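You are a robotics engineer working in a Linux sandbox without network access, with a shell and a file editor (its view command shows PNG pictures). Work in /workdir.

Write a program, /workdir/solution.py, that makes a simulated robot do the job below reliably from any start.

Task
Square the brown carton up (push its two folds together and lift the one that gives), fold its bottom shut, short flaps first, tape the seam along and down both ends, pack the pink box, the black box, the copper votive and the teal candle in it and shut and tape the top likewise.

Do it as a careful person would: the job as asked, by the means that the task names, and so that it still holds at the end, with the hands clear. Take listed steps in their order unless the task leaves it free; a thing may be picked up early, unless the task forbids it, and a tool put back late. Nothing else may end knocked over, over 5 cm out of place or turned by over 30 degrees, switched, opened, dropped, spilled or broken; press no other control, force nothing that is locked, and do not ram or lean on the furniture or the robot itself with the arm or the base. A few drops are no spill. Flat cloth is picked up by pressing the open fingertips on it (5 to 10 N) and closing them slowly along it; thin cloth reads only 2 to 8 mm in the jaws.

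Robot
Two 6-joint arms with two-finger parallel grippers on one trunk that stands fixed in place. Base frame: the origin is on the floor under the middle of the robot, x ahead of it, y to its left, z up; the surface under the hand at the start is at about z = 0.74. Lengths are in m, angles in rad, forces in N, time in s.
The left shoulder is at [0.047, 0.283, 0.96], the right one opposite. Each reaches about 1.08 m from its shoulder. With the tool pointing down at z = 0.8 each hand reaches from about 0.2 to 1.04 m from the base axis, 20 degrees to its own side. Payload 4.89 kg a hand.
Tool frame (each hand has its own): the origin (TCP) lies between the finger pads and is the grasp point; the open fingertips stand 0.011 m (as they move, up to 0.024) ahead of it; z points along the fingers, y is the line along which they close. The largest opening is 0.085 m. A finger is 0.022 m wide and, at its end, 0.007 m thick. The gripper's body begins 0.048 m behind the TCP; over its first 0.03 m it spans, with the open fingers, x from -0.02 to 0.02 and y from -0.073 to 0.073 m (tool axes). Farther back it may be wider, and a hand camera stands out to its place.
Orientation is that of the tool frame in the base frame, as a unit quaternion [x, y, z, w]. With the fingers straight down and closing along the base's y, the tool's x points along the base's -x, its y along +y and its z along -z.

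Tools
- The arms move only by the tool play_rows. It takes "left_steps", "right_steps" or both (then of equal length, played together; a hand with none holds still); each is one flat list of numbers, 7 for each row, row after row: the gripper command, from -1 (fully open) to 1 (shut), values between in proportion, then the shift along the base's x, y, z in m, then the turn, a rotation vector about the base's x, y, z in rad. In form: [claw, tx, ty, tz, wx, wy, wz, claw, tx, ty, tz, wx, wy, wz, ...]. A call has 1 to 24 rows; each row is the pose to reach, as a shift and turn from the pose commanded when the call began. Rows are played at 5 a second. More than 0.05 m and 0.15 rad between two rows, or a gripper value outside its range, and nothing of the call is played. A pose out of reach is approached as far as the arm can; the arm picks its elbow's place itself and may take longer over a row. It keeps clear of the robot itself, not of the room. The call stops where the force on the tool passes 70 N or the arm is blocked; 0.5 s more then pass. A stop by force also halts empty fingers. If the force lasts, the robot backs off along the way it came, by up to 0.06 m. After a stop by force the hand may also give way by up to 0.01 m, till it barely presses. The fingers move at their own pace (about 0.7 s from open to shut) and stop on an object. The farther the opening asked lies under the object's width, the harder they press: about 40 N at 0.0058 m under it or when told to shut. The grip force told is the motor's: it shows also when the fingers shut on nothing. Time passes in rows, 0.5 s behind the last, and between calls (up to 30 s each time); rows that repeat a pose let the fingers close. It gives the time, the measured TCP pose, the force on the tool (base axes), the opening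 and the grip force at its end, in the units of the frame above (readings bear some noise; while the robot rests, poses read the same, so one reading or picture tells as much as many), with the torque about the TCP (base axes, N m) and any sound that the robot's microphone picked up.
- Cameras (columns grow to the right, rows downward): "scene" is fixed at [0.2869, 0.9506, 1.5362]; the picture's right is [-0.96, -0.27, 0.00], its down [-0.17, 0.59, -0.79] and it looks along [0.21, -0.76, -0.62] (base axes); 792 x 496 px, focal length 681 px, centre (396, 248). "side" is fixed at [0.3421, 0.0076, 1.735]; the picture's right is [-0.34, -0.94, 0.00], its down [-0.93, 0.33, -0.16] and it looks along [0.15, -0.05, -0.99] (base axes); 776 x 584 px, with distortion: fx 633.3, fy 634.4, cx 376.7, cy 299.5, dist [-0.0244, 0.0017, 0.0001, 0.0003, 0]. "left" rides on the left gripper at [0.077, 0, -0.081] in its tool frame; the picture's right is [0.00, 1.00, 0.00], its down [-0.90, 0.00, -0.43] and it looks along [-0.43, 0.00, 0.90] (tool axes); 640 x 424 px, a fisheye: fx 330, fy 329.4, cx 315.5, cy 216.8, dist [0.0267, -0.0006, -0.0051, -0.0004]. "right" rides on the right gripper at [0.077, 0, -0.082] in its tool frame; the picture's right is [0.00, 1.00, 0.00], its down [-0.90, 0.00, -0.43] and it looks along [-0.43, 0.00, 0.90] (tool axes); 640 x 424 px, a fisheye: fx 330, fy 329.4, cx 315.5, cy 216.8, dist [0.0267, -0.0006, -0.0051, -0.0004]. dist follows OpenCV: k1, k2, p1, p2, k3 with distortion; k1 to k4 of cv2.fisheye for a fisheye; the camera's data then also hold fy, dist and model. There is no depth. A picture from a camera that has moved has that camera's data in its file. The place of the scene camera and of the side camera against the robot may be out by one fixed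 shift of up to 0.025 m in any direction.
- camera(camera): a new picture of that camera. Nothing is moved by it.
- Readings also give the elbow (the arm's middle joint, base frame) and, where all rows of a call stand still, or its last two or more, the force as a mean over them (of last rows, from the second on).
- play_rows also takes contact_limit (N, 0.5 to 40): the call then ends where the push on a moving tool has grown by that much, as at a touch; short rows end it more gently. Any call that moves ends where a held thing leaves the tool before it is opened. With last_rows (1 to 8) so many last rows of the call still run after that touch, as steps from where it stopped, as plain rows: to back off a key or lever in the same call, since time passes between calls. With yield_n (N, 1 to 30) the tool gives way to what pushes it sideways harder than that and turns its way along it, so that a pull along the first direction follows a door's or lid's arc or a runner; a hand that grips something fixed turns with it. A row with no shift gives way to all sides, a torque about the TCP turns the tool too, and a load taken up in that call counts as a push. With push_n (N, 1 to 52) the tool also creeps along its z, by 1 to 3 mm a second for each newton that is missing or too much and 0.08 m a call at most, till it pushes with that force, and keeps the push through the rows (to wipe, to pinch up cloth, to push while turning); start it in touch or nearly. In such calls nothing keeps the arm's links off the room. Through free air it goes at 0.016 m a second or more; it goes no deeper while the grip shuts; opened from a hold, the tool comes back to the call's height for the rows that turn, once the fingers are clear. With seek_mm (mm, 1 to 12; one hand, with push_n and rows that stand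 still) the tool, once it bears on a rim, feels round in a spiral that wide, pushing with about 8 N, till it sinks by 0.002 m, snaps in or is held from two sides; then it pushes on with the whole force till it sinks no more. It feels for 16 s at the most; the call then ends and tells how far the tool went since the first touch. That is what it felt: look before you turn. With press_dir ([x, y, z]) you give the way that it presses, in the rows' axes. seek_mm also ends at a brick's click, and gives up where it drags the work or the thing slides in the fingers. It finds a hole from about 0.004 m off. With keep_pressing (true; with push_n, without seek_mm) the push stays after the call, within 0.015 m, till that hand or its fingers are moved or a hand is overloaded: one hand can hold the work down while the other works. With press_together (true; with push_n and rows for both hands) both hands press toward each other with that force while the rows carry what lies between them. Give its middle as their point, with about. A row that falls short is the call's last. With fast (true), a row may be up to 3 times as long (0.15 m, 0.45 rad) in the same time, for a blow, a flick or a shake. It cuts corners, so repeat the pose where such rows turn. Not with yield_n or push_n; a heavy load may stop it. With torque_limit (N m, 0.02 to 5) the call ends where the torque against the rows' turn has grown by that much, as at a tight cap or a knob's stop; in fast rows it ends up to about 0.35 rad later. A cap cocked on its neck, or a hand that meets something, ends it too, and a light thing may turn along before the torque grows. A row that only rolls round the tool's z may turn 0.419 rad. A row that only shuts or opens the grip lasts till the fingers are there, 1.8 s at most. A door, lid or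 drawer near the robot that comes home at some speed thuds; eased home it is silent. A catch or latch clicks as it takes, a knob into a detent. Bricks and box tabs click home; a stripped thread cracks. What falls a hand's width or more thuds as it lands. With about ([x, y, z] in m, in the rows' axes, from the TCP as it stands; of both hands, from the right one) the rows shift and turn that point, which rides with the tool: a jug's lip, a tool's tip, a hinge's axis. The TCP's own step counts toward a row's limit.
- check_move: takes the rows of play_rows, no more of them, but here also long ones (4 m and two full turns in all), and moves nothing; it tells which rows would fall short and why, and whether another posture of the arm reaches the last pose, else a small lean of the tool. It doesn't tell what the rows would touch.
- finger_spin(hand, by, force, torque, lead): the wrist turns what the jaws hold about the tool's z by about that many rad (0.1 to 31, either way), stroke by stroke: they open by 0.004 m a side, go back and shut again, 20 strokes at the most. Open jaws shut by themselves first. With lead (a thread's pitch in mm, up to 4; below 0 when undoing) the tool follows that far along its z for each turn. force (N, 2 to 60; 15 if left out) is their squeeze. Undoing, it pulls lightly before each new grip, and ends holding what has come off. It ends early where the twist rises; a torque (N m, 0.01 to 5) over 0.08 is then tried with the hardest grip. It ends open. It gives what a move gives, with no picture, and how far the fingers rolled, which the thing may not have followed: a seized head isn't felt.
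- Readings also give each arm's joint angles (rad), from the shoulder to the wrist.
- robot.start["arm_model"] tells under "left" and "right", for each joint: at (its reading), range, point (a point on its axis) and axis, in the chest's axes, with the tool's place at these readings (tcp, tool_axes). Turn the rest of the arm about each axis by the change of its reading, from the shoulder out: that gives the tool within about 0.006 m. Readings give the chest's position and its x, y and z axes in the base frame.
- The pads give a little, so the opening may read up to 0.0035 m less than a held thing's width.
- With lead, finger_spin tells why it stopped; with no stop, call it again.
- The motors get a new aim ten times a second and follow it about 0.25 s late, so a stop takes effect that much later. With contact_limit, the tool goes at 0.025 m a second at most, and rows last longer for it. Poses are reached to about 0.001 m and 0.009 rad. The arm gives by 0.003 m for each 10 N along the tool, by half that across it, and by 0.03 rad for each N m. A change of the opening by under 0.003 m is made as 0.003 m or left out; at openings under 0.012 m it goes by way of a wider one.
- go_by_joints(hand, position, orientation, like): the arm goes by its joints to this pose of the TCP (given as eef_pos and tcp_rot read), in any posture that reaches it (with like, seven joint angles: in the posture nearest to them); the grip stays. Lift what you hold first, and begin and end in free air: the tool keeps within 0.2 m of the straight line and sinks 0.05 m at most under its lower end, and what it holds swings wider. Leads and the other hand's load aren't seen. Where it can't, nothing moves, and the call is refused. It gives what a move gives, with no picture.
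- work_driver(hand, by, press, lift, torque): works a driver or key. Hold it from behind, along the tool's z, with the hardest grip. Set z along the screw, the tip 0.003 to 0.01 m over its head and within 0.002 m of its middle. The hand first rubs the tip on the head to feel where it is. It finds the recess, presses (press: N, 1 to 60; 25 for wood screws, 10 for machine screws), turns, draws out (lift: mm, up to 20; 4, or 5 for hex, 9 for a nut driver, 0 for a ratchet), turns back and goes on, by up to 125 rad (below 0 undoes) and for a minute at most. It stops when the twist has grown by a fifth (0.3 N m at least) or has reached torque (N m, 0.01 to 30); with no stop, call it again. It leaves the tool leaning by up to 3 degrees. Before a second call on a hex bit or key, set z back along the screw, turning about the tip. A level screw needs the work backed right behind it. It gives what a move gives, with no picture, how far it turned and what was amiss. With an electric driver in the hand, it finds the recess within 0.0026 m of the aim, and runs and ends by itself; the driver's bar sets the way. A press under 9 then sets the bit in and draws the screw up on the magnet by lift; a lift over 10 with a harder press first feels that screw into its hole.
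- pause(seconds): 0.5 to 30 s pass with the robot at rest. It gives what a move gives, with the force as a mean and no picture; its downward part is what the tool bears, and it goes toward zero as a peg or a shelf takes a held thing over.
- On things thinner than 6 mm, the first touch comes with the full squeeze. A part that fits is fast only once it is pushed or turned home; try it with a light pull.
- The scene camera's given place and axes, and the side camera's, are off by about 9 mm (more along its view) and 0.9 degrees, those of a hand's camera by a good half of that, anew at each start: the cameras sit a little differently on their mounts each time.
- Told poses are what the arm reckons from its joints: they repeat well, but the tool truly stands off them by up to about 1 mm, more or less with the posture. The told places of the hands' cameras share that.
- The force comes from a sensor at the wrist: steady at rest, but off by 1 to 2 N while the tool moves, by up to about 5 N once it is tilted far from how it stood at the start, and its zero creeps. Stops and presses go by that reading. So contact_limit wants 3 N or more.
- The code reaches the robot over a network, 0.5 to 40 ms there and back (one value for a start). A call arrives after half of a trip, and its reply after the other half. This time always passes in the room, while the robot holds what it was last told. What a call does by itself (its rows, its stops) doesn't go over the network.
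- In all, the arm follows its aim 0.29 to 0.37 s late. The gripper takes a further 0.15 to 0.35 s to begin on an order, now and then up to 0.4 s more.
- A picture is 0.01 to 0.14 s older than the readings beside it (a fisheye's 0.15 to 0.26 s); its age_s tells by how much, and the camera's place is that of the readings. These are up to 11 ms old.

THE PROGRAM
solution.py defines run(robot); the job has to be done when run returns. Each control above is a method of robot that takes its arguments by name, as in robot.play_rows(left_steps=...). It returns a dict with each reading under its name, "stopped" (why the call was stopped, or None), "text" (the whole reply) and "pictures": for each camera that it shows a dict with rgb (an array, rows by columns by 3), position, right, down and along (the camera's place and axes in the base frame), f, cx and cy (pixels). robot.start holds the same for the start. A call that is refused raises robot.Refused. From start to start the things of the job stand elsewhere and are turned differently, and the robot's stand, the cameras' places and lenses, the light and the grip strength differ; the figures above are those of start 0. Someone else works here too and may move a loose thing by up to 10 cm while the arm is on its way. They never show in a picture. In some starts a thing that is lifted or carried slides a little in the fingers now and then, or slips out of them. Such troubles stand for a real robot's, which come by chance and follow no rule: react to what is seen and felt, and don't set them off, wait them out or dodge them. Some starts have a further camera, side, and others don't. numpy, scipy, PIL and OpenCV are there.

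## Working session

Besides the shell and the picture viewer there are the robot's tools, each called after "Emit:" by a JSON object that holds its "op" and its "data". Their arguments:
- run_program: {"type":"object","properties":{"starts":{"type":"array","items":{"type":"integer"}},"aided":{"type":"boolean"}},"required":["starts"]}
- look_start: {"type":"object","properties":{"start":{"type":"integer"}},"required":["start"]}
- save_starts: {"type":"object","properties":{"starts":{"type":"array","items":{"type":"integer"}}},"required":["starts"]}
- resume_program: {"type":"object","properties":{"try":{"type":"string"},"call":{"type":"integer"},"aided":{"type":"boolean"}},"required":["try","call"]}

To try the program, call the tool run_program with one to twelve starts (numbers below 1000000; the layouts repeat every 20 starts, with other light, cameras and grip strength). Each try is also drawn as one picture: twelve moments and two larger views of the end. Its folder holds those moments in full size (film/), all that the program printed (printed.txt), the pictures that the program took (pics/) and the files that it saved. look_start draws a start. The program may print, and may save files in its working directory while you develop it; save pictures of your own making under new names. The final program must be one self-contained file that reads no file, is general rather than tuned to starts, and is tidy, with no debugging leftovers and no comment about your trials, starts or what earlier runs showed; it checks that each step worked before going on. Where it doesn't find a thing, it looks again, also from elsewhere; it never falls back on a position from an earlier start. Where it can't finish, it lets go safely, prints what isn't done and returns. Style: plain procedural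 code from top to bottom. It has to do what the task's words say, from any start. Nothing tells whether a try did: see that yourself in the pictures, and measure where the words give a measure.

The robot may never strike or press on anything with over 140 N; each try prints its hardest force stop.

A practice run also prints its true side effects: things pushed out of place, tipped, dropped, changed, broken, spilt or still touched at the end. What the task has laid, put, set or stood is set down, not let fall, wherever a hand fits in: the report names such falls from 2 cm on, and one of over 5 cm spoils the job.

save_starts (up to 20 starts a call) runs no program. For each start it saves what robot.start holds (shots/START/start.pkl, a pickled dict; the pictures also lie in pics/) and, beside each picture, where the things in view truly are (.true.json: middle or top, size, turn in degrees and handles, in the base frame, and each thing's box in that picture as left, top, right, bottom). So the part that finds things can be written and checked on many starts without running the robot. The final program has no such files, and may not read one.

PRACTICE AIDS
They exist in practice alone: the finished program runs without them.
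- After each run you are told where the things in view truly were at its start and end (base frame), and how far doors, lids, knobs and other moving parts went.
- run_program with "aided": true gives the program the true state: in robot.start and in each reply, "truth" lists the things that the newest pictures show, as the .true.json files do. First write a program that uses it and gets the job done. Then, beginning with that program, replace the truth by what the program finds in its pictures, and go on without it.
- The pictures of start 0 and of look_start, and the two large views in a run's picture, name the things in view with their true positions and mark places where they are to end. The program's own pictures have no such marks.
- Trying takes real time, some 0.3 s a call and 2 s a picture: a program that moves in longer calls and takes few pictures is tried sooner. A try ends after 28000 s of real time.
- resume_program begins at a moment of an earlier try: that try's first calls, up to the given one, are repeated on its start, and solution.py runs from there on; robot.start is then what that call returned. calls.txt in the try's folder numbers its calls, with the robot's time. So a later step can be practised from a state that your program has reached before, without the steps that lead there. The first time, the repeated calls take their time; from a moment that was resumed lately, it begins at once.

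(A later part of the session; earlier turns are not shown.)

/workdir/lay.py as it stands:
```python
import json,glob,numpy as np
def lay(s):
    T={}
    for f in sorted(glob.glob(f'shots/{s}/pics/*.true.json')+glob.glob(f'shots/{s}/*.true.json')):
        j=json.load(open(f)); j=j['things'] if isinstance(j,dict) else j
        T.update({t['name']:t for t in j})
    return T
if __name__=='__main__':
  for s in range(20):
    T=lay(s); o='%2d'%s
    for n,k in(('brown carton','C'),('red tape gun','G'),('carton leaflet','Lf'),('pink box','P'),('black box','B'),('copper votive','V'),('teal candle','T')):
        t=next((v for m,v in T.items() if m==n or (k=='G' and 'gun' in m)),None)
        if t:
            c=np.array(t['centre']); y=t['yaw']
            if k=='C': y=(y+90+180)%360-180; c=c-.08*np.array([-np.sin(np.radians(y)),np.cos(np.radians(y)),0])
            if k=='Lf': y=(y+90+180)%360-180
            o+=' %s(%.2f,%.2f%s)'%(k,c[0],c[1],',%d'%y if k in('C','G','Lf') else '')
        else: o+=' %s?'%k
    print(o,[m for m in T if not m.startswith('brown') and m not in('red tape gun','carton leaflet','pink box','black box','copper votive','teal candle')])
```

```bash
cd /workdir; cut -c1-260 runs/025_start17/log.txt | sed -n 18,400p
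```

```text
  16.1 gun [0.547 0.403 5.491] 0.625 0.888
  16.1 pink box [  0.569  -0.149 171.114] 0.591 0.935
  16.1 black box [  0.55   -0.244 129.678] 0.524 0.905
  16.1 copper votive [ 0.395 -0.1   12.036] 0.798 0.821
  16.1 teal candle [ 0.366 -0.262  3.104] 0.762 0.929
  16.1 ===== 1 square
  16.1 station (0.520 0.080 0.740 | 16.0) 45 place (0.574 0.104 0.740 | 1.4) [0. 0. 0. 0.] [0. 0. 0. 0.]
  30.1    . l[569, 306, 823] F[0.1, -0.2, 0.1] o51 r[578, -99, 829] F[-0.3, 0.5, 0.0] o51 
  30.1   pic 8 left TRUE [0.572, 0.183, 0.742] -89.0 0 bbf=0 btf=0 bw=178 fbf=0 ftf=0 lbf=0 ltf=0 lw=2
  30.1   pic 9 right TRUE [0.572, 0.183, 0.742] -89.0 0 bbf=0 btf=0 bw=178 fbf=0 ftf=0 lbf=0 ltf=0 lw=2
  30.1 flat [0.575 0.103 1.227] 0.76 0.85
  32.1    . l[570, 307, 763] F[-0.1, 0.0, 0.1] o51 r[580, -100, 768] F[0.1, 0.0, 0.5] o50 
  33.9    . l[571, 300, 763] F[-0.6, 22.8, 1.0] o51 r[580, -94, 769] F[-0.8, -21.9, 2.2] o51 
  35.8    . l[571, 296, 763] F[-0.5, 24.8, 1.7] o51 r[580, -94, 802] F[-0.2, -22.6, 3.2] o51 
  41.9    . l[575, 153, 764] F[0.3, 12.6, 15.1] o49 r[580, -69, 922] F[-2.3, -1.8, 33.2] o53 
  44.6    . l[572, 269, 905] F[-0.3, 0.4, -0.5] o49 r[581, -68, 921] F[-2.0, 3.1, 32.4] o53 
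  46.4    . l[572, 269, 905] F[-0.4, 0.4, -0.5] o49 r[578, -8, 879] F[0.1, -0.4, 1.8] o50 stopped in row 7 (right hand): the held thing left the tool; the commanded pose is now the measured one
  51.0    . l[572, 269, 905] F[-0.2, 0.2, -0.3] o49 r[580, -93, 898] F[-0.3, 0.5, 0.9] o49 
  52.1    . l[571, 279, 975] F[-0.3, 0.4, -1.0] o49 r[579, -104, 968] F[0.0, 0.5, 0.1] o49 
  57.4    . l[514, 141, 1128] F[0.3, 0.1, -0.1] o49 r[513, -80, 1128] F[-0.1, 0.4, -0.4] o49 
  57.4   pic 10 left TRUE [0.581, 0.032, 0.742] -89.0 0 bbf=0 btf=0 bw=98 fbf=0 ftf=0 lbf=0 ltf=0 lw=81
  57.4   pic 11 right TRUE [0.581, 0.032, 0.742] -89.0 0 bbf=0 btf=0 bw=98 fbf=0 lbf=0 ltf=0 lw=81 rbf=1 rtf=1 rw=81
  57.4 lying [ 0.581  0.02   0.476  8.802  0.304 -6.039  5.936  3.539] 0.403 0.673
  57.4 ===== 2 upend
  63.5    . l[411, 126, 880] F[-0.4, 0.1, 1.1] o30 r[414, -88, 880] F[-2.5, -0.3, 0.8] o30 
  67.3    . l[468, 126, 824] F[-0.7, -0.4, 1.1] o30 r[471, -89, 823] F[-2.2, -0.1, 1.1] o30 
  69.4    . l[468, 125, 824] F[-0.9, -1.7, 1.2] o4 r[470, -88, 824] F[-2.2, 2.2, 2.6] o4 
  74.4    . l[622, 109, 1037] F[-1.3, -0.8, 1.2] o4 r[417, 50, 1038] F[1.4, 2.0, -0.6] o4 
  76.5    . l[622, 109, 986] F[-0.1, -1.4, 2.2] o4 r[417, 50, 986] F[2.0, 2.8, 3.5] o4 
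  78.3    . l[623, 110, 986] F[0.2, -1.0, 1.5] o30 r[417, 50, 984] F[1.3, 1.9, 0.5] o30 
  79.6    . l[636, 62, 1035] F[0.3, -0.7, 1.0] o30 r[430, 2, 1034] F[0.4, 1.8, 0.0] o30 
  85.3    . l[456, 190, 1130] F[-0.1, -0.1, 0.1] o30 r[457, -30, 1128] F[-0.8, 0.7, 0.7] o30 
  85.3   pic 12 left TRUE [0.496, 0.159, 0.871] -164.0 90 bbf=0 btf=1 bw=90 fbf=0 ftf=0 lbf=0 lw=89 rbf=0 rtf=1 rw=89
  85.3   pic 13 right TRUE [0.496, 0.159, 0.871] -164.0 90 bbf=0 btf=1 bw=90 fbf=0 ftf=0 lbf=0 lw=89 rbf=0 rtf=1 rw=89
  85.3 sleeve [ 0.52   0.081 16.763  1.178  0.204  1.495  0.639  2.62 ] 0.604 0.734
  85.3 lying [  0.524   0.053   5.231   1.709  20.103  37.396   0.    -25.762] 0.239 0.31
  85.3 ===== 3 fold
  90.8    . l[647, 151, 1047] F[0.8, 0.2, 0.0] o0 r[450, 41, 1040] F[-0.6, 0.4, -0.1] o85 
  92.0    . l[647, 151, 998] F[0.6, 0.3, 0.1] o0 r[450, 42, 990] F[0.1, -0.1, 0.0] o85 
  96.8    . l[589, 133, 943] F[0.9, 0.3, 0.3] o0 r[525, 64, 931] F[-0.6, 0.5, 7.0] o87 
  98.1    . l[626, 144, 1014] F[0.3, -0.1, -0.4] o0 r[525, 64, 930] F[-0.6, 0.9, 6.9] o87 
 101.3    . l[439, 193, 1045] F[0.0, 0.6, 0.1] o0 r[525, 64, 930] F[-0.6, 1.0, 5.2] o86 
 102.3    . l[441, 183, 999] F[-0.4, 0.7, 0.1] o0 r[525, 64, 930] F[-0.6, 0.7, 5.3] o86 
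 106.4    . l[461, 119, 954] F[-3.8, 1.8, 29.6] o0 r[525, 62, 928] F[1.2, -2.4, 0.3] o85 
 107.8    . l[461, 118, 948] F[-1.2, 0.8, 13.6] o0 r[524, 64, 1038] F[0.1, 1.1, -0.2] o85 
 112.1    . l[461, 118, 948] F[-1.4, 0.7, 14.0] o0 r[602, 37, 1048] F[0.8, 0.3, -0.3] o60 
 113.3    . l[461, 118, 948] F[-0.6, 0.3, 13.3] o0 r[601, 38, 988] F[0.9, 0.5, -0.2] o60 
 118.0    . l[462, 120, 948] F[1.3, 3.9, 12.7] o0 r[583, 100, 945] F[-2.2, -4.4, 13.0] o61 
 120.0    . l[446, 167, 1022] F[-0.3, 0.4, -0.6] o0 r[583, 102, 945] F[-2.6, -1.6, 12.1] o61 
 120.0 ===== 4 gun
 120.0 gun slant 30
 123.6    . l[466, 377, 871] F[-0.4, -0.3, 0.9] o60 r[583, 102, 945] F[-2.5, -1.4, 12.0] o61 
 123.6   pic 14 left TRUE [0.492, 0.156, 0.872] -153.0 90 bbf=90 btf=1 bw=91 fbf=90 lbf=90 ltf=0 lw=88 rbf=90 rw=88
 123.6 gun [0.546 0.404 5.675] 0.718 0.876
 125.0    . l[474, 379, 808] F[-0.7, -0.2, 1.2] o60 r[583, 102, 945] F[-3.2, -0.7, 13.2] o61 
 127.4    . l[497, 382, 768] F[-0.3, -0.3, 1.0] o60 r[583, 102, 945] F[-2.7, -1.3, 13.2] o61 
 129.4    . l[496, 381, 768] F[0.1, -0.1, 0.8] o22 r[583, 101, 945] F[-3.2, -1.6, 13.8] o61 
 131.9    . l[496, 381, 919] F[-0.5, -0.1, -3.7] o22 r[583, 101, 945] F[-3.0, -1.7, 13.5] o61 
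 131.9 ===== 5 tape
 136.3    . l[207, 114, 1333] F[-0.2, 0.9, -2.6] o22 r[583, 102, 945] F[-2.2, -1.4, 12.4] o61 
 140.5    . l[289, 12, 1070] F[-0.4, 1.0, -3.7] o22 r[583, 101, 945] F[-2.8, -1.0, 13.2] o61 
 142.1    . l[317, 21, 1054] F[-0.4, 0.6, -4.1] o22 r[583, 101, 945] F[-2.8, -1.0, 13.5] o61 
 143.8    . l[329, 24, 1054] F[-0.6, 0.9, -3.9] o22 r[583, 101, 945] F[-2.8, -1.0, 13.3] o61 
 145.0    . l[330, 25, 1053] F[-1.0, 0.9, -3.8] o22 r[583, 101, 945] F[-2.7, -0.9, 13.1] o61 
 146.2    . l[332, 25, 1054] F[-0.6, 0.6, -4.0] o22 r[583, 101, 945] F[-2.9, -1.0, 13.3] o61 
 147.5    . l[333, 25, 1054] F[-0.8, 0.5, -4.1] o22 r[583, 101, 945] F[-3.0, -0.9, 13.3] o61 
 148.7    . l[336, 25, 1054] F[-0.6, 0.7, -3.8] o22 r[583, 101, 945] F[-2.8, -1.1, 13.5] o61 
 150.0    . l[337, 26, 1054] F[-1.1, 0.2, -4.0] o22 r[583, 102, 945] F[-2.2, -1.0, 13.4] o61 
 151.2    . l[338, 27, 1054] F[-2.4, 0.0, -3.8] o22 r[583, 102, 945] F[-1.8, -0.6, 13.0] o61 
 154.9    . l[349, 30, 1120] F[-0.4, 0.8, -4.4] o22 r[583, 101, 945] F[-2.8, -1.0, 13.4] o61 
 158.5    . l[402, 46, 1131] F[-0.8, 0.9, 1.0] o22 r[583, 101, 945] F[-3.0, -1.4, 12.9] o61 
 159.8    . l[402, 46, 1131] F[-1.5, 1.2, 5.0] o22 r[583, 101, 945] F[-2.9, -1.2, 12.9] o61 
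 162.6    . l[466, 65, 1133] F[-1.2, 1.1, 5.0] o22 r[583, 101, 945] F[-2.7, -1.2, 12.8] o61 
 164.1    . l[467, 65, 1133] F[-0.8, 0.7, -1.2] o22 r[597, 55, 979] F[0.2, 0.8, 0.3] o61 stopped in row 3 (right hand): the held thing left the tool; the commanded pose is now the measured one
 165.2    . l[467, 66, 1133] F[0.0, 0.9, -0.8] o22 r[615, -5, 979] F[0.1, 0.6, -0.2] o61 
 167.6    . l[466, 66, 1133] F[-1.0, 0.6, 0.1] o22 r[518, 0, 970] F[1.4, 1.4, 1.3] o0 
 169.5    . l[466, 66, 1133] F[-0.4, 0.9, -1.7] o22 r[518, 0, 944] F[-0.6, 1.5, 12.5] o0 
 170.7    . l[466, 66, 1133] F[-0.5, 1.1, -1.8] o22 r[518, 0, 944] F[-0.6, 1.4, 12.8] o0 
 172.0    . l[466, 66, 1133] F[-0.5, 1.2, 2.3] o22 r[518, 0, 944] F[-0.2, 1.2, 12.4] o0 
 174.6    . l[523, 83, 1133] F[-1.7, 0.3, 5.9] o22 r[518, -1, 944] F[0.6, 0.4, 12.4] o0 
 175.8    . l[524, 83, 1134] F[-1.4, 0.4, 3.8] o22 r[518, -1, 944] F[0.3, 0.0, 12.5] o0 
 179.3    . l[611, 110, 1131] F[-1.0, 0.4, 1.4] o22 r[518, -1, 944] F[0.6, 0.1, 12.3] o0 
 180.5    . l[611, 109, 1131] F[-1.2, 0.9, 2.5] o22 r[518, -1, 944] F[0.3, 0.4, 12.4] o0 
 185.0    . l[728, 144, 1085] F[-0.3, 0.9, -1.6] o22 r[518, 0, 944] F[0.0, 0.6, 12.6] o0 
 186.2    . l[728, 145, 1084] F[0.5, 0.9, 0.6] o22 r[518, 0, 944] F[0.1, 0.4, 12.5] o0 
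 187.5    . l[728, 144, 1083] F[0.7, 1.0, 2.0] o22 r[518, 0, 944] F[0.2, 0.6, 12.7] o0 
 191.3    . l[759, 154, 1059] F[1.7, 1.9, -4.4] o22 r[517, 0, 945] F[-3.5, -0.5, 13.2] o0 
 192.6    . l[758, 154, 1060] F[2.2, 2.3, -4.2] o22 r[517, 0, 945] F[-3.6, -0.3, 13.3] o0 
 193.8    . l[758, 154, 1059] F[3.2, 2.2, -4.1] o22 r[517, 0, 945] F[-3.6, -0.6, 13.1] o0 
 195.8    . l[758, 154, 1020] F[3.4, 2.6, -3.7] o22 r[517, 0, 945] F[-3.5, -0.6, 13.3] o0 
 195.8 near, top, far -0.108 0.009 0.12
 197.7    . l[737, 148, 1037] F[5.0, 2.4, -4.5] o22 r[517, 0, 945] F[-3.9, -0.4, 13.0] o0 
 199.1    . l[724, 144, 1045] F[4.5, 1.6, -4.0] o22 r[517, 0, 945] F[-3.8, -0.1, 13.4] o0 
 200.6    . l[712, 140, 1052] F[4.4, 2.4, -3.3] o22 r[517, 0, 945] F[-3.5, -0.1, 13.2] o0 
 202.0    . l[699, 136, 1060] F[5.2, 3.2, -1.2] o22 r[517, 0, 945] F[-3.4, -0.6, 13.2] o0 
 204.7    . l[749, 151, 1150] F[0.1, 1.1, -4.6] o22 r[517, 0, 945] F[-3.1, 0.1, 13.3] o0 
 206.1    . l[749, 151, 1150] F[0.2, 1.0, -4.6] o22 r[516, -26, 1030] F[-0.1, 1.7, -0.1] o0 
 206.1 ===== 6 return
 211.9    . l[496, 382, 921] F[-0.2, -0.5, -3.1] o22 r[516, -27, 1030] F[0.1, 1.4, 0.7] o0 
 214.7    . l[496, 382, 790] F[0.3, -0.5, -0.2] o22 r[516, -27, 1030] F[0.2, 1.3, 0.5] o0 
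 216.3    . l[497, 381, 768] F[-0.7, -0.7, -0.1] o22 r[516, -27, 1030] F[0.6, 1.4, 0.5] o0 
 218.1    . l[497, 382, 768] F[-0.3, 0.0, 1.0] o60 r[516, -27, 1030] F[0.3, 1.5, 0.5] o0 
 219.6    . l[477, 380, 862] F[-0.4, -0.3, 0.5] o60 r[516, -27, 1030] F[0.3, 2.0, 0.4] o0 
 222.8    . l[456, 192, 1129] F[0.1, 0.0, -0.4] o60 r[457, -28, 1129] F[0.0, 0.8, -0.5] o0 
 222.8   pic 15 left TRUE [0.49, 0.141, 0.871] -155.0 90 bbf=52 btf=1 bw=88 fbf=52 ftf=0 lbf=88 lw=91 rbf=88 rtf=1 rw=91
 222.8   pic 16 right TRUE [0.49, 0.141, 0.871] -155.0 90 bbf=52 btf=1 bw=88 fbf=52 ftf=0 lbf=88 lw=91 rbf=88 rtf=1 rw=91
 222.8 bottom shut [ 0.528  0.07  25.439 -1.927 90.    90.    90.    90.   ] 0.499 0.675
 222.8 ===== 7 flip
 227.7    . l[548, 204, 1099] F[-0.8, -0.1, 0.7] o60 r[517, -34, 1114] F[-0.5, 1.6, 0.8] o60 
 231.5    . l[467, 189, 934] F[-0.4, -0.1, 0.9] o60 r[582, -54, 934] F[0.0, 1.8, 0.6] o60 
 233.4    . l[475, 174, 874] F[-0.6, 0.7, 0.9] o60 r[576, -38, 873] F[0.2, 1.6, 0.6] o60 
 235.0    . l[481, 162, 874] F[-3.3, 5.4, 0.6] o60 r[570, -26, 874] F[2.6, -3.0, 0.2] o60 
 235.0 squeeze 5.295
 239.7    . l[531, 191, 909] F[-0.4, 5.8, -1.4] o60 r[589, -9, 909] F[3.7, -2.8, -0.6] o61 
 241.7    . l[531, 192, 853] F[-0.7, 6.9, -1.5] o60 r[589, -9, 854] F[3.1, -3.9, 0.1] o61 
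 243.8    . l[517, 238, 933] F[0.4, 1.2, -0.4] o60 r[602, -56, 934] F[2.6, 2.5, -0.2] o60 
 247.9    . l[451, 201, 1115] F[-0.3, 0.2, -0.6] o60 r[515, -46, 1112] F[1.0, 1.1, -0.3] o60 
 251.8    . l[457, 190, 1128] F[0.0, 0.0, 0.3] o60 r[458, -30, 1128] F[-0.2, 0.3, 0.9] o60 
 251.8   pic 17 left TRUE [0.536, 0.169, 0.849] -74.0 90 bbf=50 btf=1 bw=90 fbf=50 ftf=0 lbf=87 ltf=0 rbf=87 rtf=1 rw=89
 251.8   pic 18 right TRUE [0.536, 0.169, 0.849] -74.0 90 bbf=50 btf=1 bw=90 fbf=50 ftf=0 lbf=87 ltf=0 lw=89 rtf=1 rw=89
 251.8 bottom shut [ 0.548  0.06  19.093 -5.871 90.    90.    90.    90.   ] 0.315 0.349
 251.8 on end [ 0.523  0.08  16.665 -3.002 90.    89.969 90.    90.   ] 0.644 0.761
 256.8    . l[574, 226, 1098] F[-0.8, 0.1, 1.0] o60 r[535, -26, 1104] F[-0.9, 1.0, 0.9] o60 
 260.6    . l[507, 216, 912] F[-0.3, 0.7, 0.7] o60 r[584, -42, 912] F[0.2, 1.5, 1.3] o60 
 262.4    . l[512, 198, 852] F[-0.1, 0.8, 0.5] o60 r[579, -26, 853] F[-0.2, 2.0, 1.1] o60 
 264.1    . l[516, 187, 852] F[-2.1, 5.3, 0.0] o60 r[576, -13, 853] F[1.5, -2.9, 0.6] o60 
 264.1 squeeze 5.033
 268.5    . l[495, 181, 882] F[-1.1, 5.7, -0.9] o60 r[553, -19, 882] F[3.7, -2.8, -0.8] o60 
 270.8    . l[495, 182, 812] F[-1.5, 6.3, 2.2] o60 r[553, -19, 812] F[3.3, -3.1, 1.5] o61 
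 272.8    . l[481, 228, 892] F[0.4, 1.1, -1.0] o60 r[566, -66, 891] F[2.3, 2.1, -0.2] o60 
 277.1    . l[526, 149, 1175] F[0.4, 0.6, -0.2] o60 r[522, 32, 1016] F[1.5, 1.9, -0.2] o60 
 281.2    . l[456, 191, 1129] F[-0.2, 0.0, -0.1] o60 r[457, -29, 1129] F[0.1, 0.4, -0.1] o60 
 281.2   pic 19 left TRUE [0.511, 0.163, 0.836] 16.0 91 btf=1 bw=90 fbf=58 ftf=0 lbf=87 ltf=0 lw=89 rbf=87 rtf=1 rw=89
 281.2   pic 20 right TRUE [0.511, 0.163, 0.836] 16.0 91 btf=1 bw=90 fbf=58 ftf=0 lbf=87 ltf=0 lw=89 rbf=87 rtf=1 rw=89
 281.2 on end [ 0.522  0.072 17.62  -1.57  90.    90.016 90.    90.   ] 0.398 0.409
 281.2 open [  0.539   0.079  19.677  -0.484  -2.244  -0.652  -3.791 -43.697] 0.219 0.27
 284.2    . l[359, 123, 1197] F[0.3, -0.2, 0.4] o60 r[324, -33, 1164] F[-0.7, 0.2, 0.2] o60 
 284.2   pic 21 left TRUE [0.511, 0.163, 0.836] 16.0 91 btf=1 bw=90 ftf=0 lbf=87 ltf=0 lw=89 rtf=1
 284.2   pic 22 right TRUE [0.511, 0.163, 0.836] 16.0 91 btf=1 bw=90 ftf=0 lbf=87 ltf=0 lw=89 rtf=1
 284.2 on end [ 0.526  0.081 15.301 -4.616 90.    90.    90.    90.   ] 0.434 0.5
 284.2 open [  0.54    0.085  15.121   1.126 -39.53   -9.585  -6.846 -18.672] 0.209 0.289
 288.2    . l[520, 273, 1241] F[-0.2, 0.0, -0.1] o60 r[520, -111, 1241] F[-0.4, 0.5, 0.4] o60 
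 288.2   pic 23 left TRUE [0.511, 0.163, 0.836] 16.0 91 btf=1 bw=90 ftf=0 ltf=0 lw=89 rtf=1
 288.2   pic 24 right TRUE [0.511, 0.163, 0.836] 16.0 91 btf=1 bw=90 ftf=0 ltf=0 lw=89 rtf=1
 288.2 on end [ 0.542  0.074 -0.759  2.319 90.    89.994 90.    89.997] 0.33 0.318
 288.2 open [  0.533   0.081  19.307   1.345  -4.005  -0.149   3.809 -28.495] 0.229 0.296
 288.2 Traceback (most recent call last):
  File "solution.py", line 1678, in run
    step()
    ~~~~^^
  File "solution.py", line 1460, in turn_over
    raise Stuck('the carton could not be turned over')
<run_path>.Stuck: the carton could not be turned over

 288.2   pic 25 scene TRUE [0.511, 0.163, 0.836] 16.0 91 btf=1 bw=90 ftf=0 ltf=0 lw=89 rtf=1
```

View /workdir/runs/025_start17/film.png

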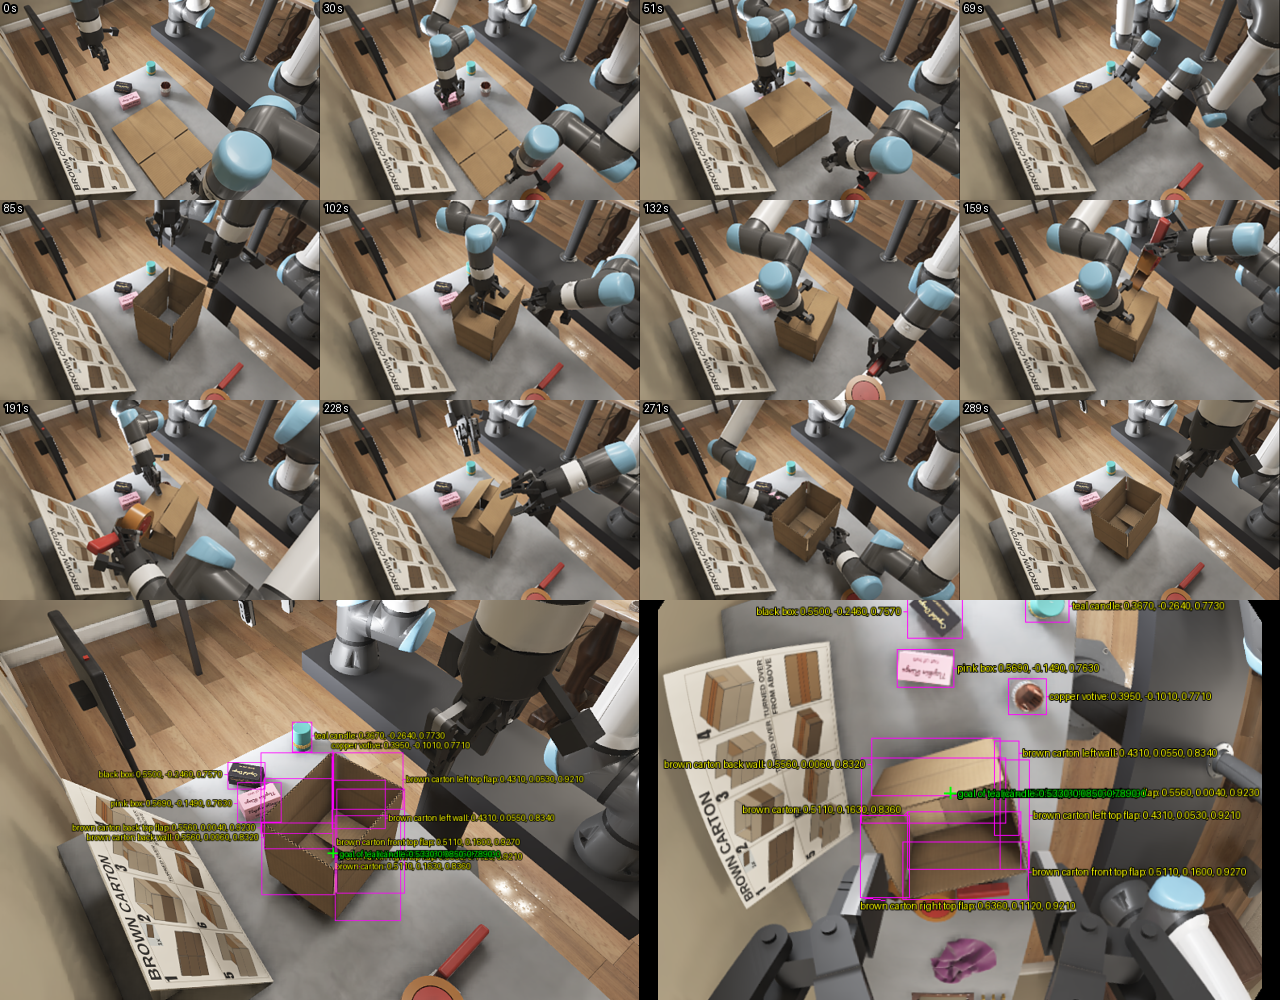

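```bash
cd /workdir; ls; ls runs runs/025_start17 runs/025_start17/pics | head -120; cut -c1-230 runs/025_start0/log.txt | sed -n 20,70p
```

```text
__pycache__
cam.py
dev.py
e1.py
flaps.py
gun.py
kin.py
lay.py
lib.py
mk
mont.py
off.py
par
pics
runs
shots
solution.py
src
start0
summ.py
t1.py
t2.py
t3.py
v
runs:
002_start0
003_start0
004_start0
005_start0
006_start0
007_start0
008_start0
009_start0
010_start0
011_start0
012_start0
013_start0
014_start0
015_start0
016_start0
017_start0
018_start0
019_start0
020_start0
021_start0
022_start0
022_start1
022_start2
022_start3
022_start4
022_start5
022_start6
022_start7
022_start8
022_start9
023_start10
023_start11
023_start12
023_start13
023_start14
023_start15
023_start16
023_start17
023_start18
023_start19
024_start0
024_start17
025_start0
025_start17

runs/025_start17:
calls.txt
film
film.png
log.txt
pics
printed.txt
solution.py
state.pkl
views.pkl

runs/025_start17/pics:
000_left.json
000_left.png
000_right.json
000_right.png
000_scene.json
000_scene.png
000_side.json
000_side.png
003_left.json
003_left.png
004_right.json
004_right.png
007_left.json
007_left.png
008_right.json
008_right.png
011_left.json
011_left.png
012_right.json
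012_right.png
014_left.json
014_left.png
015_right.json
015_right.png
018_left.json
018_left.png
019_right.json
019_right.png
033_left.json
033_left.png
034_right.json
034_right.png
048_left.json
048_left.png
049_right.json
049_right.png
068_left.json
068_left.png
126_left.json
126_left.png
127_right.json
127_right.png
139_left.json
139_left.png
140_right.json
140_right.png
152_left.json
152_left.png
153_right.json
153_right.png
155_left.json
155_left.png
156_right.json
156_right.png
159_left.json
159_left.png
160_right.json
160_right.png
161_scene.json
161_scene.png
  16.0 black box [  0.592  -0.247 112.889] 0.259 0.461
  16.0 black box [ 0.644 -0.254 -0.158] 0.192 0.827
  16.0 black box [ 0.642 -0.23   2.021] 0.189 0.455
  16.0 copper votive [ 0.51  -0.149 -2.532] 0.777 0.797
  16.0 teal candle [ 0.559 -0.281 -0.791] 0.506 0.929
  16.0 ===== 1 square
  16.0 station (0.520 0.060 0.740 | 16.0) 45 place (0.545 0.081 0.740 | -0.0) [0. 0. 0. 0.] [0. 0. 1. 0.]
  30.1    . l[512, 403, 1029] F[-0.3, -0.4, 0.7] o85 r[575, -135, 1124] F[-0.7, 0.9, -1.4] o85 
  30.1 grasp copper votive (0.510 -0.149 0.740 | -165.0) 0.024
  33.2    . l[512, 403, 1029] F[-0.3, -0.2, 0.6] o85 r[506, -150, 887] F[0.8, 0.1, 0.7] o66 
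  33.2   pic 8 right TRUE [0.545, 0.16, 0.742] -90.0 0 bbf=0 btf=0 bw=178 fbf=0 lbf=0 lw=2 rbf=0 rtf=0 rw=2
  33.2 copper votive [ 0.511 -0.149 -0.95 ] 0.885 0.807
  34.4    . l[512, 403, 1029] F[-1.0, 0.2, 0.4] o85 r[508, -150, 851] F[1.1, -0.1, 1.2] o66 
  37.3    . l[512, 403, 1029] F[-0.6, 0.2, 0.3] o85 r[508, -150, 797] F[1.2, 0.0, 0.8] o66 
  39.6    . l[512, 403, 1029] F[-0.7, 0.3, 0.5] o85 r[508, -150, 797] F[0.9, 0.1, 1.0] o50 
  41.6    . l[512, 403, 1029] F[-0.7, 0.2, 0.2] o85 r[507, -150, 916] F[0.9, 0.2, -0.6] o50 
  41.6 parking copper votive (0.780 -0.220 0.740 | -165.0)
  44.3    . l[512, 403, 1029] F[-0.5, -0.1, 0.4] o85 r[778, -221, 896] F[0.4, 0.1, -0.5] o50 
  49.3    . l[512, 403, 1029] F[-0.4, 0.0, 0.6] o85 r[776, -221, 797] F[1.3, 0.1, 1.5] o50 stopped in row 3 (right hand): the force on the tool changed by as much as was asked; the commanded pose now lies on the row's line, as far
  49.3 set down stopped in row 3 (right hand): the force on the tool changed by as much as was asked; the commanded pose now lies on the row's line, as far along as the tool got 0.0
  51.2    . l[512, 403, 1029] F[-0.3, 0.1, 0.4] o85 r[776, -221, 797] F[0.7, -0.1, 1.1] o58 
  53.2    . l[512, 403, 1029] F[-0.2, 0.2, 0.6] o85 r[769, -223, 896] F[0.8, -0.4, 0.2] o58 
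  58.4    . l[545, 284, 823] F[-0.2, -0.8, 0.6] o50 r[544, -122, 829] F[0.6, 0.2, 0.6] o50 
  58.4   pic 9 left TRUE [0.545, 0.16, 0.742] -90.0 0 bbf=0 btf=0 bw=178 lbf=0 ltf=0 lw=2 rbf=0 rtf=0 rw=2
  58.4   pic 10 right TRUE [0.545, 0.16, 0.742] -90.0 0 bbf=0 btf=0 bw=178 fbf=0 ftf=0 lbf=0 ltf=0 lw=2
  58.4 flat [0.546 0.08  0.036] 0.774 0.732
  60.4    . l[545, 283, 762] F[-0.1, 0.0, 0.5] o50 r[546, -124, 768] F[0.4, -0.1, 0.2] o50 
  62.3    . l[546, 277, 763] F[-1.0, 26.9, 0.8] o50 r[546, -118, 769] F[0.0, -26.2, 1.9] o50 
  64.2    . l[546, 272, 763] F[-0.2, 26.1, -0.9] o50 r[546, -117, 802] F[1.2, -25.8, 4.2] o50 
  70.8    . l[546, 129, 764] F[0.9, 13.1, 18.0] o49 r[548, -92, 922] F[0.1, -1.8, 33.9] o52 
  72.4    . l[546, 189, 801] F[0.6, 0.4, -0.4] o50 r[548, -91, 922] F[-0.5, -0.7, 3.4] o50 stopped in row 3 (left hand): the held thing left the tool; the commanded pose is now the measured one
  73.8    . l[545, 244, 905] F[0.8, -0.3, -0.2] o50 r[548, -90, 922] F[-0.2, -0.8, 2.3] o49 
  77.5    . l[545, 244, 905] F[0.9, 0.1, 0.2] o50 r[553, 8, 878] F[-0.2, -0.3, 6.3] o50 stops so far: 1, the hardest at 73 N | stopped in row 13 (right hand): the force on the tool passed its limit at 73 N (the readings are from a
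  77.5 Traceback (most recent call last):
  File "solution.py", line 1678, in run
    step()
    ~~~~^^
  File "solution.py", line 1396, in square_up
    bent = bend_walls(flat, 153)
  File "solution.py", line 1377, in bend_walls
    must(move(right=arc(angles, 0 * angles)[1], step=0.025), 'bending the walls over')
    ~~~~^^^^^^^^^^^^^^^^^^^^^^^^^^^^^^^^^^^^^^^^^^^^^^^^^^^^^^^^^^^^^^^^^^^^^^^^^^^^^^
  File "solution.py", line 179, in must
    raise Stuck('%s: %s' % (doing, stop))
<run_path>.Stuck: bending the walls over: stopped in row 13 (right hand): the force on the tool passed its limit at 73 N (the readings are from after the stop); the commanded pose is now the measured one

  77.5   pic 11 scene TRUE [0.554, 0.015, 0.742] -89.0 0 bbf=0 btf=0 bw=45 fbf=0 ftf=0 lbf=0 ltf=0 lw=135
```

```bash
cd /workdir; for r in runs/0{02,03,04,05,06,07,08,09,10,11,12,13,14,15,16,17,18,19,20,21}_start0; do echo "== $r $(wc -l < $r/printed.txt) $(tail -1 $r/calls.txt | cut -c1-60)"; done; cat e1.py | head -150
```

```text
== runs/002_start0 157 28 37.8 s camera
== runs/003_start0 25 29 23.2 s camera
== runs/004_start0 19 26 20.2 s camera
== runs/005_start0 19 43 32.9 s camera
== runs/006_start0 19 37 31.1 s camera
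== runs/007_start0 25 30 29.7 s camera
== runs/008_start0 11 38 34.4 s camera
== runs/009_start0 22 57 58.2 s camera
== runs/010_start0 32 33 40.6 s camera
== runs/011_start0 14 52 63.2 s camera
== runs/012_start0 26 80 105.9 s play_rows
== runs/013_start0 11 72 87.8 s camera
== runs/014_start0 31 104 129.1 s camera
== runs/015_start0 14 114 145.5 s camera
== runs/016_start0 67 148 183.9 s camera
== runs/017_start0 24 128 166.3 s camera
== runs/018_start0 22 137 186.0 s camera
== runs/019_start0 30 161 223.3 s camera
== runs/020_start0 26 190 269.5 s camera
== runs/021_start0 37 247 384.1 s camera
up=lambda d: shift(0,0,d)
def pack(C,name,p,yaw,h,w,place,depth,leanx):
    sx,sy=np.sign(place)
    tipz=h-depth
    hold=tip([0,0,tipz],lean(leanx,X),x=X,w=w)
    P=C@shift(place[0],place[1],.008)@pose([0,0,0],rot(Y,-4*sx)@rot(Z,-90*sy))
    want=np.degrees(np.arctan2(P[1,0],P[0,0]))%360
    yaw=want if yaw is None else min((yaw%360,(yaw+180)%360),key=lambda a:abs(a-190))
    O=pose([*p,.74],rot(Z,yaw))
    mid=lambda T: tool((T[:3,3]+S['cmd']['right'][:3,3])/2,-Z,x=-X)
    go(right=[mid(up(.25)@O@hold),up(.25)@O@hold],rg=w+.022); go(right=up(.08)@O@hold,hold=2); snap('right'); go(right=O@hold,step=.025)
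    go(rg=w-.002,hold=3); print(name,S['r']['right_opening'],S['r']['right_finger_force']); M['holding']=1
    go(right=up(.23)@O@hold,hold=2); rep('lifted',['right']); 
    go(right=[mid(up(.23)@P@hold),up(.22)@P@hold],hold=2); snap('right'); go(right=up(.012)@P@hold,step=.025); rep('low',['right'])
    go(right=up(-.01)@P@hold,contact_limit=4); rep('down',['right']); M['holding']=0
    go(rg=w+.008,hold=2); go(right=S['cmd']['right']@shift(0,0,-.06),step=.02); go(right=up(.17)@S['cmd']['right'],hold=2); t=snap('right'); print(t.get(name),(inv(C)@A(*t[name]['centre'],1))[:3].round(3) if name in t else '')
def run(robot):
    begin(robot)
    C=pose([.5155,.084,.74],rot(Z,33.5))
    go(tool([.45,.45,1.1],-Z,x=-X),tool([.5,-.15,1.1],-Z,x=-X))
    pack(C,'pink box',(.465,-.274),117,.046,.048,(.035,.029),.028,0)
    pack(C,'black box',(.645,-.255),0,.034,.045,(-.035,-.033),.026,0)
    pack(C,'copper votive',(.512,-.15),None,.062,.05,(.035,-.048),.024,8)
    pack(C,'teal candle',(.559,-.283),None,.066,.048,(-.035,.045),.02,8)
    mark('packed')
```

```bash
cd /workdir; cat lib.py | head -120; cat dev.py
```

```text
import numpy as np, cv2, pickle, os
from scipy.spatial.transform import Rotation as Rot
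A=lambda *v: np.array(v[0] if len(v)==1 else v,float)
X,Y,Z=np.eye(3)
rad=np.radians
HANDS=('left','right')
LOG=[]
M={}
S={'cmd':{},'at':{},'grip':{'left':-1.,'right':-1.}}
def unit(v): return A(v)/np.linalg.norm(v)
def pose(p,R=np.eye(3)):
    T=np.eye(4); T[:3,:3]=R; T[:3,3]=p; return T
def rot(axis,deg): return Rot.from_rotvec(unit(axis)*rad(deg)).as_matrix()
def tool(p,z,x=None,y=None):
    z=unit(z)
    if x is None: x=np.cross(y,z)
    x=unit(A(x)-z*(A(x)@z))
    return pose(p,np.c_[x,np.cross(z,x),z])
def shift(*d): return pose(A(*d))
def about(p,axis,deg):
    R=rot(axis,deg); return pose(A(p)-R@A(p),R)
inv=np.linalg.inv
def claw(w): return float(np.clip(1-2*w/0.085,-1,1))
def ahead(w): return np.sqrt(.057**2-(w/2-.005)**2)-.0325
def note(r,sync=False):
    if 'left_eef_pos' in r:
        S['r']=r
        for h in HANDS:
            S['at'][h]=pose(r[h+'_eef_pos'],Rot.from_quat(r[h+'_tcp_rot']).as_matrix())
            if sync is True or (sync and h in sync): S['cmd'][h]=S['at'][h].copy()
    return r
def begin(robot):
    S['robot']=robot; note(robot.start,True)
    for h in HANDS:
        S['grip'][h]=1. if robot.start[h+'_finger_force']>5 else claw(robot.start[h+'_opening'])
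    t=robot.start.get('time')
    for e in LOG:
        if e['t']<=t+1e-6: S['cmd'].update(e['cmd']); S['grip'].update(e['grip']); M.clear(); M.update(e['M'])
    LOG[:]=[e for e in LOG if e['t']<=t+1e-6]
def keep():
    import copy
    LOG.append(copy.deepcopy({'t':S['r']['time'],'cmd':S['cmd'],'grip':S['grip'],'M':M})); pickle.dump(LOG,open('state.pkl','wb'))
def mark(n):
    keep(); print('== %s t=%.1f'%(n,S['r']['time']))
def delta(T0,T1): return T1[:3,3]-T0[:3,3],Rot.from_matrix(T1[:3,:3]@T0[:3,:3].T).as_rotvec()
def blend(T0,T1,s):
    d,w=delta(T0,T1); return pose(T0[:3,3]+s*d,Rot.from_rotvec(s*w).as_matrix()@T0[:3,:3])
def go(left=None,right=None,step=0.04,turn=0.14,lg=None,rg=None,hold=0,**kw):
    paths={h:([p] if isinstance(p,np.ndarray) else list(p)) for h,p in(('left',left),('right',right)) if p is not None}
    for h,g in(('left',lg),('right',rg)):
        if g is not None:
            S['grip'][h]=claw(g); paths.setdefault(h,[S['cmd'][h]])
    m=max(map(len,paths.values()))
    paths={h:[S['cmd'][h]]+p+[p[-1]]*(m-len(p)) for h,p in paths.items()}
    rows={h:[] for h in paths}
    for i in range(m):
        n=max(1,max(int(np.ceil(max(np.linalg.norm(d)/step,np.linalg.norm(w)/turn)-1e-6)) for d,w in(delta(p[i],p[i+1]) for p in paths.values())))
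        for h,p in paths.items(): rows[h]+=[blend(p[i],p[i+1],(k+1)/n) for k in range(n)]
    for h in rows: rows[h]+=[rows[h][-1]]*hold
    a=0; N=len(rows[h])
    while a<N:
        per=-(-(N-a)//-(-(N-a)//24))
        args={h+'_steps':[float(v) for T in rows[h][a:a+per] for v in(S['grip'][h],*np.concatenate(delta(S['cmd'][h],T)))] for h in rows}
        r=S['robot'].play_rows(**args,**kw)
        for h in rows: S['cmd'][h]=rows[h][a:a+per][-1]
        note(r,list(rows) if r['stopped'] or 'push_n' in kw or 'yield_n' in kw else [h for h in rows if h+' hand out of reach' in r['text']])
        if 'out of reach' in r['text']: print('  REACH',extra(r)[:200])
        keep()
        if r['stopped']:
            print('  stopped:',r['stopped'][:75])
            if 'held thing' in r['stopped'] and not M.get('holding'):
                k=a+int(r['stopped'].split()[3])-1
                if k>=N-1 or True:
                    return go(**{h:rows[h][k:] for h in rows},step=max(step,.02)*1.2,turn=.149,**kw) if step<.041 else go(**{h:rows[h][k:] for h in rows},step=.049,turn=.149,**kw)
            break
        for h in rows:
            d,w=delta(S['cmd'][h],S['at'][h])
            if np.linalg.norm(d)>.016 or np.linalg.norm(w)>.08: print('  short',h,d.round(3),w.round(2),extra(r))
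        a+=per
    return r
def snap(*cams):
    T={}
    for c in cams or ('scene',):
        r=S['robot'].camera(camera=c)
        T.update({t['name'].replace('brown carton ',''):t for t in r.get('truth',{'things':[]})['things']} if isinstance(r.get('truth'),dict) else {t['name'].replace('brown carton ',''):t for t in r.get('truth',[])})
    S['T']=T
    c=T.get('brown carton',{})
    print('   truth',c.get('centre'),c.get('yaw'),c.get('tilt'),' '.join('%s=%d'%(''.join(w[0] for w in n.split()),t['now']) for n,t in sorted(T.items()) if 'now' in t and 'lamp' not in n))
    return T
def look(cam,target,up):
    al=unit(A(target)-A(cam)); dn=-A(up); dn=unit(dn-al*(dn@al))
    R=np.c_[np.cross(dn,al),dn,al]@np.c_[[0,1,0],[-0.9024,0,-0.4309],[-0.4309,0,0.9024]].T
    return pose(A(cam)-R@A(0.077,0,-0.081),Rot.from_matrix(R).as_matrix())
def tip(p,z,x=None,y=None,w=0.):
    return tool(A(p)-unit(z)*ahead(w),z,x,y)
def rep(tag='',hands=HANDS):
    r=S['r']
    print('%s %.0fs'%(tag,r['time']),*['%s%s F%s'%(h[0],np.round(A(r[h+'_eef_pos'])*1000).astype(int).tolist(),r[h+'_contact_force']) for h in hands],extra(r)[:150])
def extra(r):
    return ' | '.join(l for l in r['text'].split('\n') if not l.startswith(('left_','right_','time','chest','left joints','right joints','stopped in')))
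import pickle,glob,time,json,os,sys
exec(''.join(open(f).read() for f in sorted(glob.glob('/workdir/src/p[0-9]*.py'))))
from lay import lay
class R: pass
def boot(s):
    W.clear(); r=R(); r.start=pickle.load(open(f'/workdir/shots/{s%20}/start.pkl','rb')); start_up(r)
    W['mount']={h:inv(W['at'][h])@camera_pose(r.start['pictures'][h]) for h in HANDS}
    W['askew']={h:np.eye(4) for h in HANDS}
    return r
def survey_views(s):
    if s>9: V=run_views('023_start%d'%s,range(8)); W['things']={}; W['askew']={h:np.eye(4) for h in HANDS}; W['blocks']={k:W['blocks'][k] for k in ('bench','mast')}; return V,lay(s)
    boot(s); d=sorted(glob.glob(f'/workdir/runs/02[23]_start{s}'))[-1]; out=pickle.load(open(d+'/views.pkl','rb'))
    fs=[f for f in sorted(glob.glob(d+'/pics/*.png')) if '/000_' not in f]; V=[]; T=lay(s%20)
    for p,f in zip(out,fs):
        p['rgb']=cv2.imread(f)[:,:,::-1].copy(); W['at']=p['at']; V.append(make_view(p['hand'],p))
        W['mount'][p['hand']]=inv(p['at'][p['hand']])@camera_pose(p)
        t=p['truth']; T.update({x['name']:x for x in (t['things'] if isinstance(t,dict) else t)})
    return V,T
def show(ims,f='/workdir/v/a.png',cols=4,w=480):
    ims=[cv2.resize(np.ascontiguousarray(i),(w,int(w*ims[0].shape[0]/ims[0].shape[1])),interpolation=cv2.INTER_AREA if w<=i.shape[1] else cv2.INTER_CUBIC) for i in ims]
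    ims=[i if i.ndim==3 else cv2.cvtColor(i,cv2.COLOR_GRAY2RGB) for i in ims]
    ims+=[ims[0]*0]*(-len(ims)%cols)
    cv2.imwrite(f,np.vstack([np.hstack(ims[i:i+cols]) for i in range(0,len(ims),cols)])[:,:,::-1])
def u8(c,k=140): return np.clip(np.nan_to_num(c*k,nan=0),0,255).astype(np.uint8)
np.set_printoptions(suppress=True,precision=4,linewidth=200)
def draw(v,faces,im=None,col=(0,255,0)):
    im=u8(v['colours']) if im is None else im
    for f in faces:
        b=np.linspace(f,np.roll(f,-1,0),8,axis=1).reshape(-1,3); cv2.polylines(im,[np.round(project(v,b)*16).astype(np.int32)],True,col,1,cv2.LINE_AA,4)
    return im
def crop(im,uv,r): return cv2.getRectSubPix(im,(2*r,2*r),tuple(map(float,np.clip(uv,0,[639,423]))))
ar=np.arange
def truth_world(s):
    boot(s)
    for n,T in pickle.load(open('/workdir/v/world%d.pkl'%s,'rb')).items(): place_thing(n,T)
    W['gun home']=W['things']['gun']
def xy(T): return '(%.3f %.3f %.0f)'%(T[0,3],T[1,3],heading(T))

def trace(*a): print('   ',*[np.round(x,3) if isinstance(x,(float,np.ndarray,np.floating)) else x for x in a])
def run_views(d,idx=None):
    d=sorted(glob.glob('/workdir/runs/'+d))[-1]; boot(int(d.split('start')[-1])); out=pickle.load(open(d+'/views.pkl','rb'))
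    fs=[f for f in sorted(glob.glob(d+'/pics/*.png')) if '/000_' not in f][-len(out):]; V=[]
    for i,(p,f) in enumerate(zip(out,fs)):
        if (idx is not None and i not in idx) or p['hand']=='scene': continue
        p['rgb']=cv2.imread(f)[:,:,::-1].copy(); W['at']=p['at']; W['reply']=p['reply']; v=make_view(p['hand'],p); v['truth']=p['truth']; V.append(v)
        W['mount'][p['hand']]=inv(p['at'][p['hand']])@camera_pose(p); W['askew']=p['askew']; W['things']=p['things']; W['blocks']=p['blocks']
    return V
def state(d,k):
    d=sorted(glob.glob('/workdir/runs/'+d))[-1]; W.update(pickle.load(open(d+'/state.pkl','rb'))[k])

def why(frame,legs,blocks):
    for k,(poses,gaps,loads) in enumerate(legs):
        q={h:solve_joints(h,frame@T) for h,T in poses.items()}; b={h:arm_balls(h,q[h],gaps[h],loads.get(h)) for h in q}; d={}
        for h in q:
            lo,hi=W['limits'][h]; sl=np.minimum(q[h]-lo,hi-q[h]).min(0)*.3
            d[h[0]+'j%d'%np.nan_to_num(sl,nan=-1).argmin()]=np.nan_to_num(sl,nan=-1).min()
            d[h[0]+'own']=np.minimum(pair_gap(b[h][...,:5,:],b[h][...,18:,:]),pair_gap(b[h][...,9:17,:],b[h][...,23:,:])).min()+.015
            d[h[0]+'table']=(b[h][...,2]-b[h][...,3]).min()-TABLE+.025
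            for n in blocks: d[h[0]+':'+n[:7]]=ball_gap(b[h],[W['blocks'][n]]).min()
        if len(q)==2: d['pair']=pair_gap(b['left'][...,6:,:],b['right'][...,6:,:]).min()
        print('   leg',k,' '.join('%s=%.0f'%(n,v*1000) for n,v in sorted(d.items(),key=lambda x:np.nan_to_num(x[1],nan=-1))[:3] if not v>=.035))
def why2(s,*fr,lim=15):
  import io,contextlib
  truth_world(s); bl=[n for n in W['blocks'] if n!='carton' and n not in GOODS]
  for f in fr:
    F=flat_pose(*f); b=io.StringIO()
    with contextlib.redirect_stdout(b):
        why(F,taping_legs(UPRIGHT)+taping_legs(BOTTOM_UP),[n for n in bl if n!='gun']); why(F,closing_legs(UPRIGHT,25)+closing_legs(BOTTOM_UP,0)+packing_legs()+tumble_legs(32)+tumble_legs(45),bl)
    names='tU2 tU1 tB2 tB1 cU0 cU1 cU2 cB0 cB1 cB2 spX spY p0 p1 p2 p3 t32b t32a t45b t45a'.split()
    bad=lambda l:[x for x in l.replace(' =','=').split()[2:] if '=' in x and float(x.split('=')[1])<lim]
    print(' ',f,'table %.3f'%table_room(F[None],.11,.085)[0],' | '.join(n+' '+' '.join(bad(l)) for n,l in zip(names,b.getvalue().split('\n')) if bad(l)))
```

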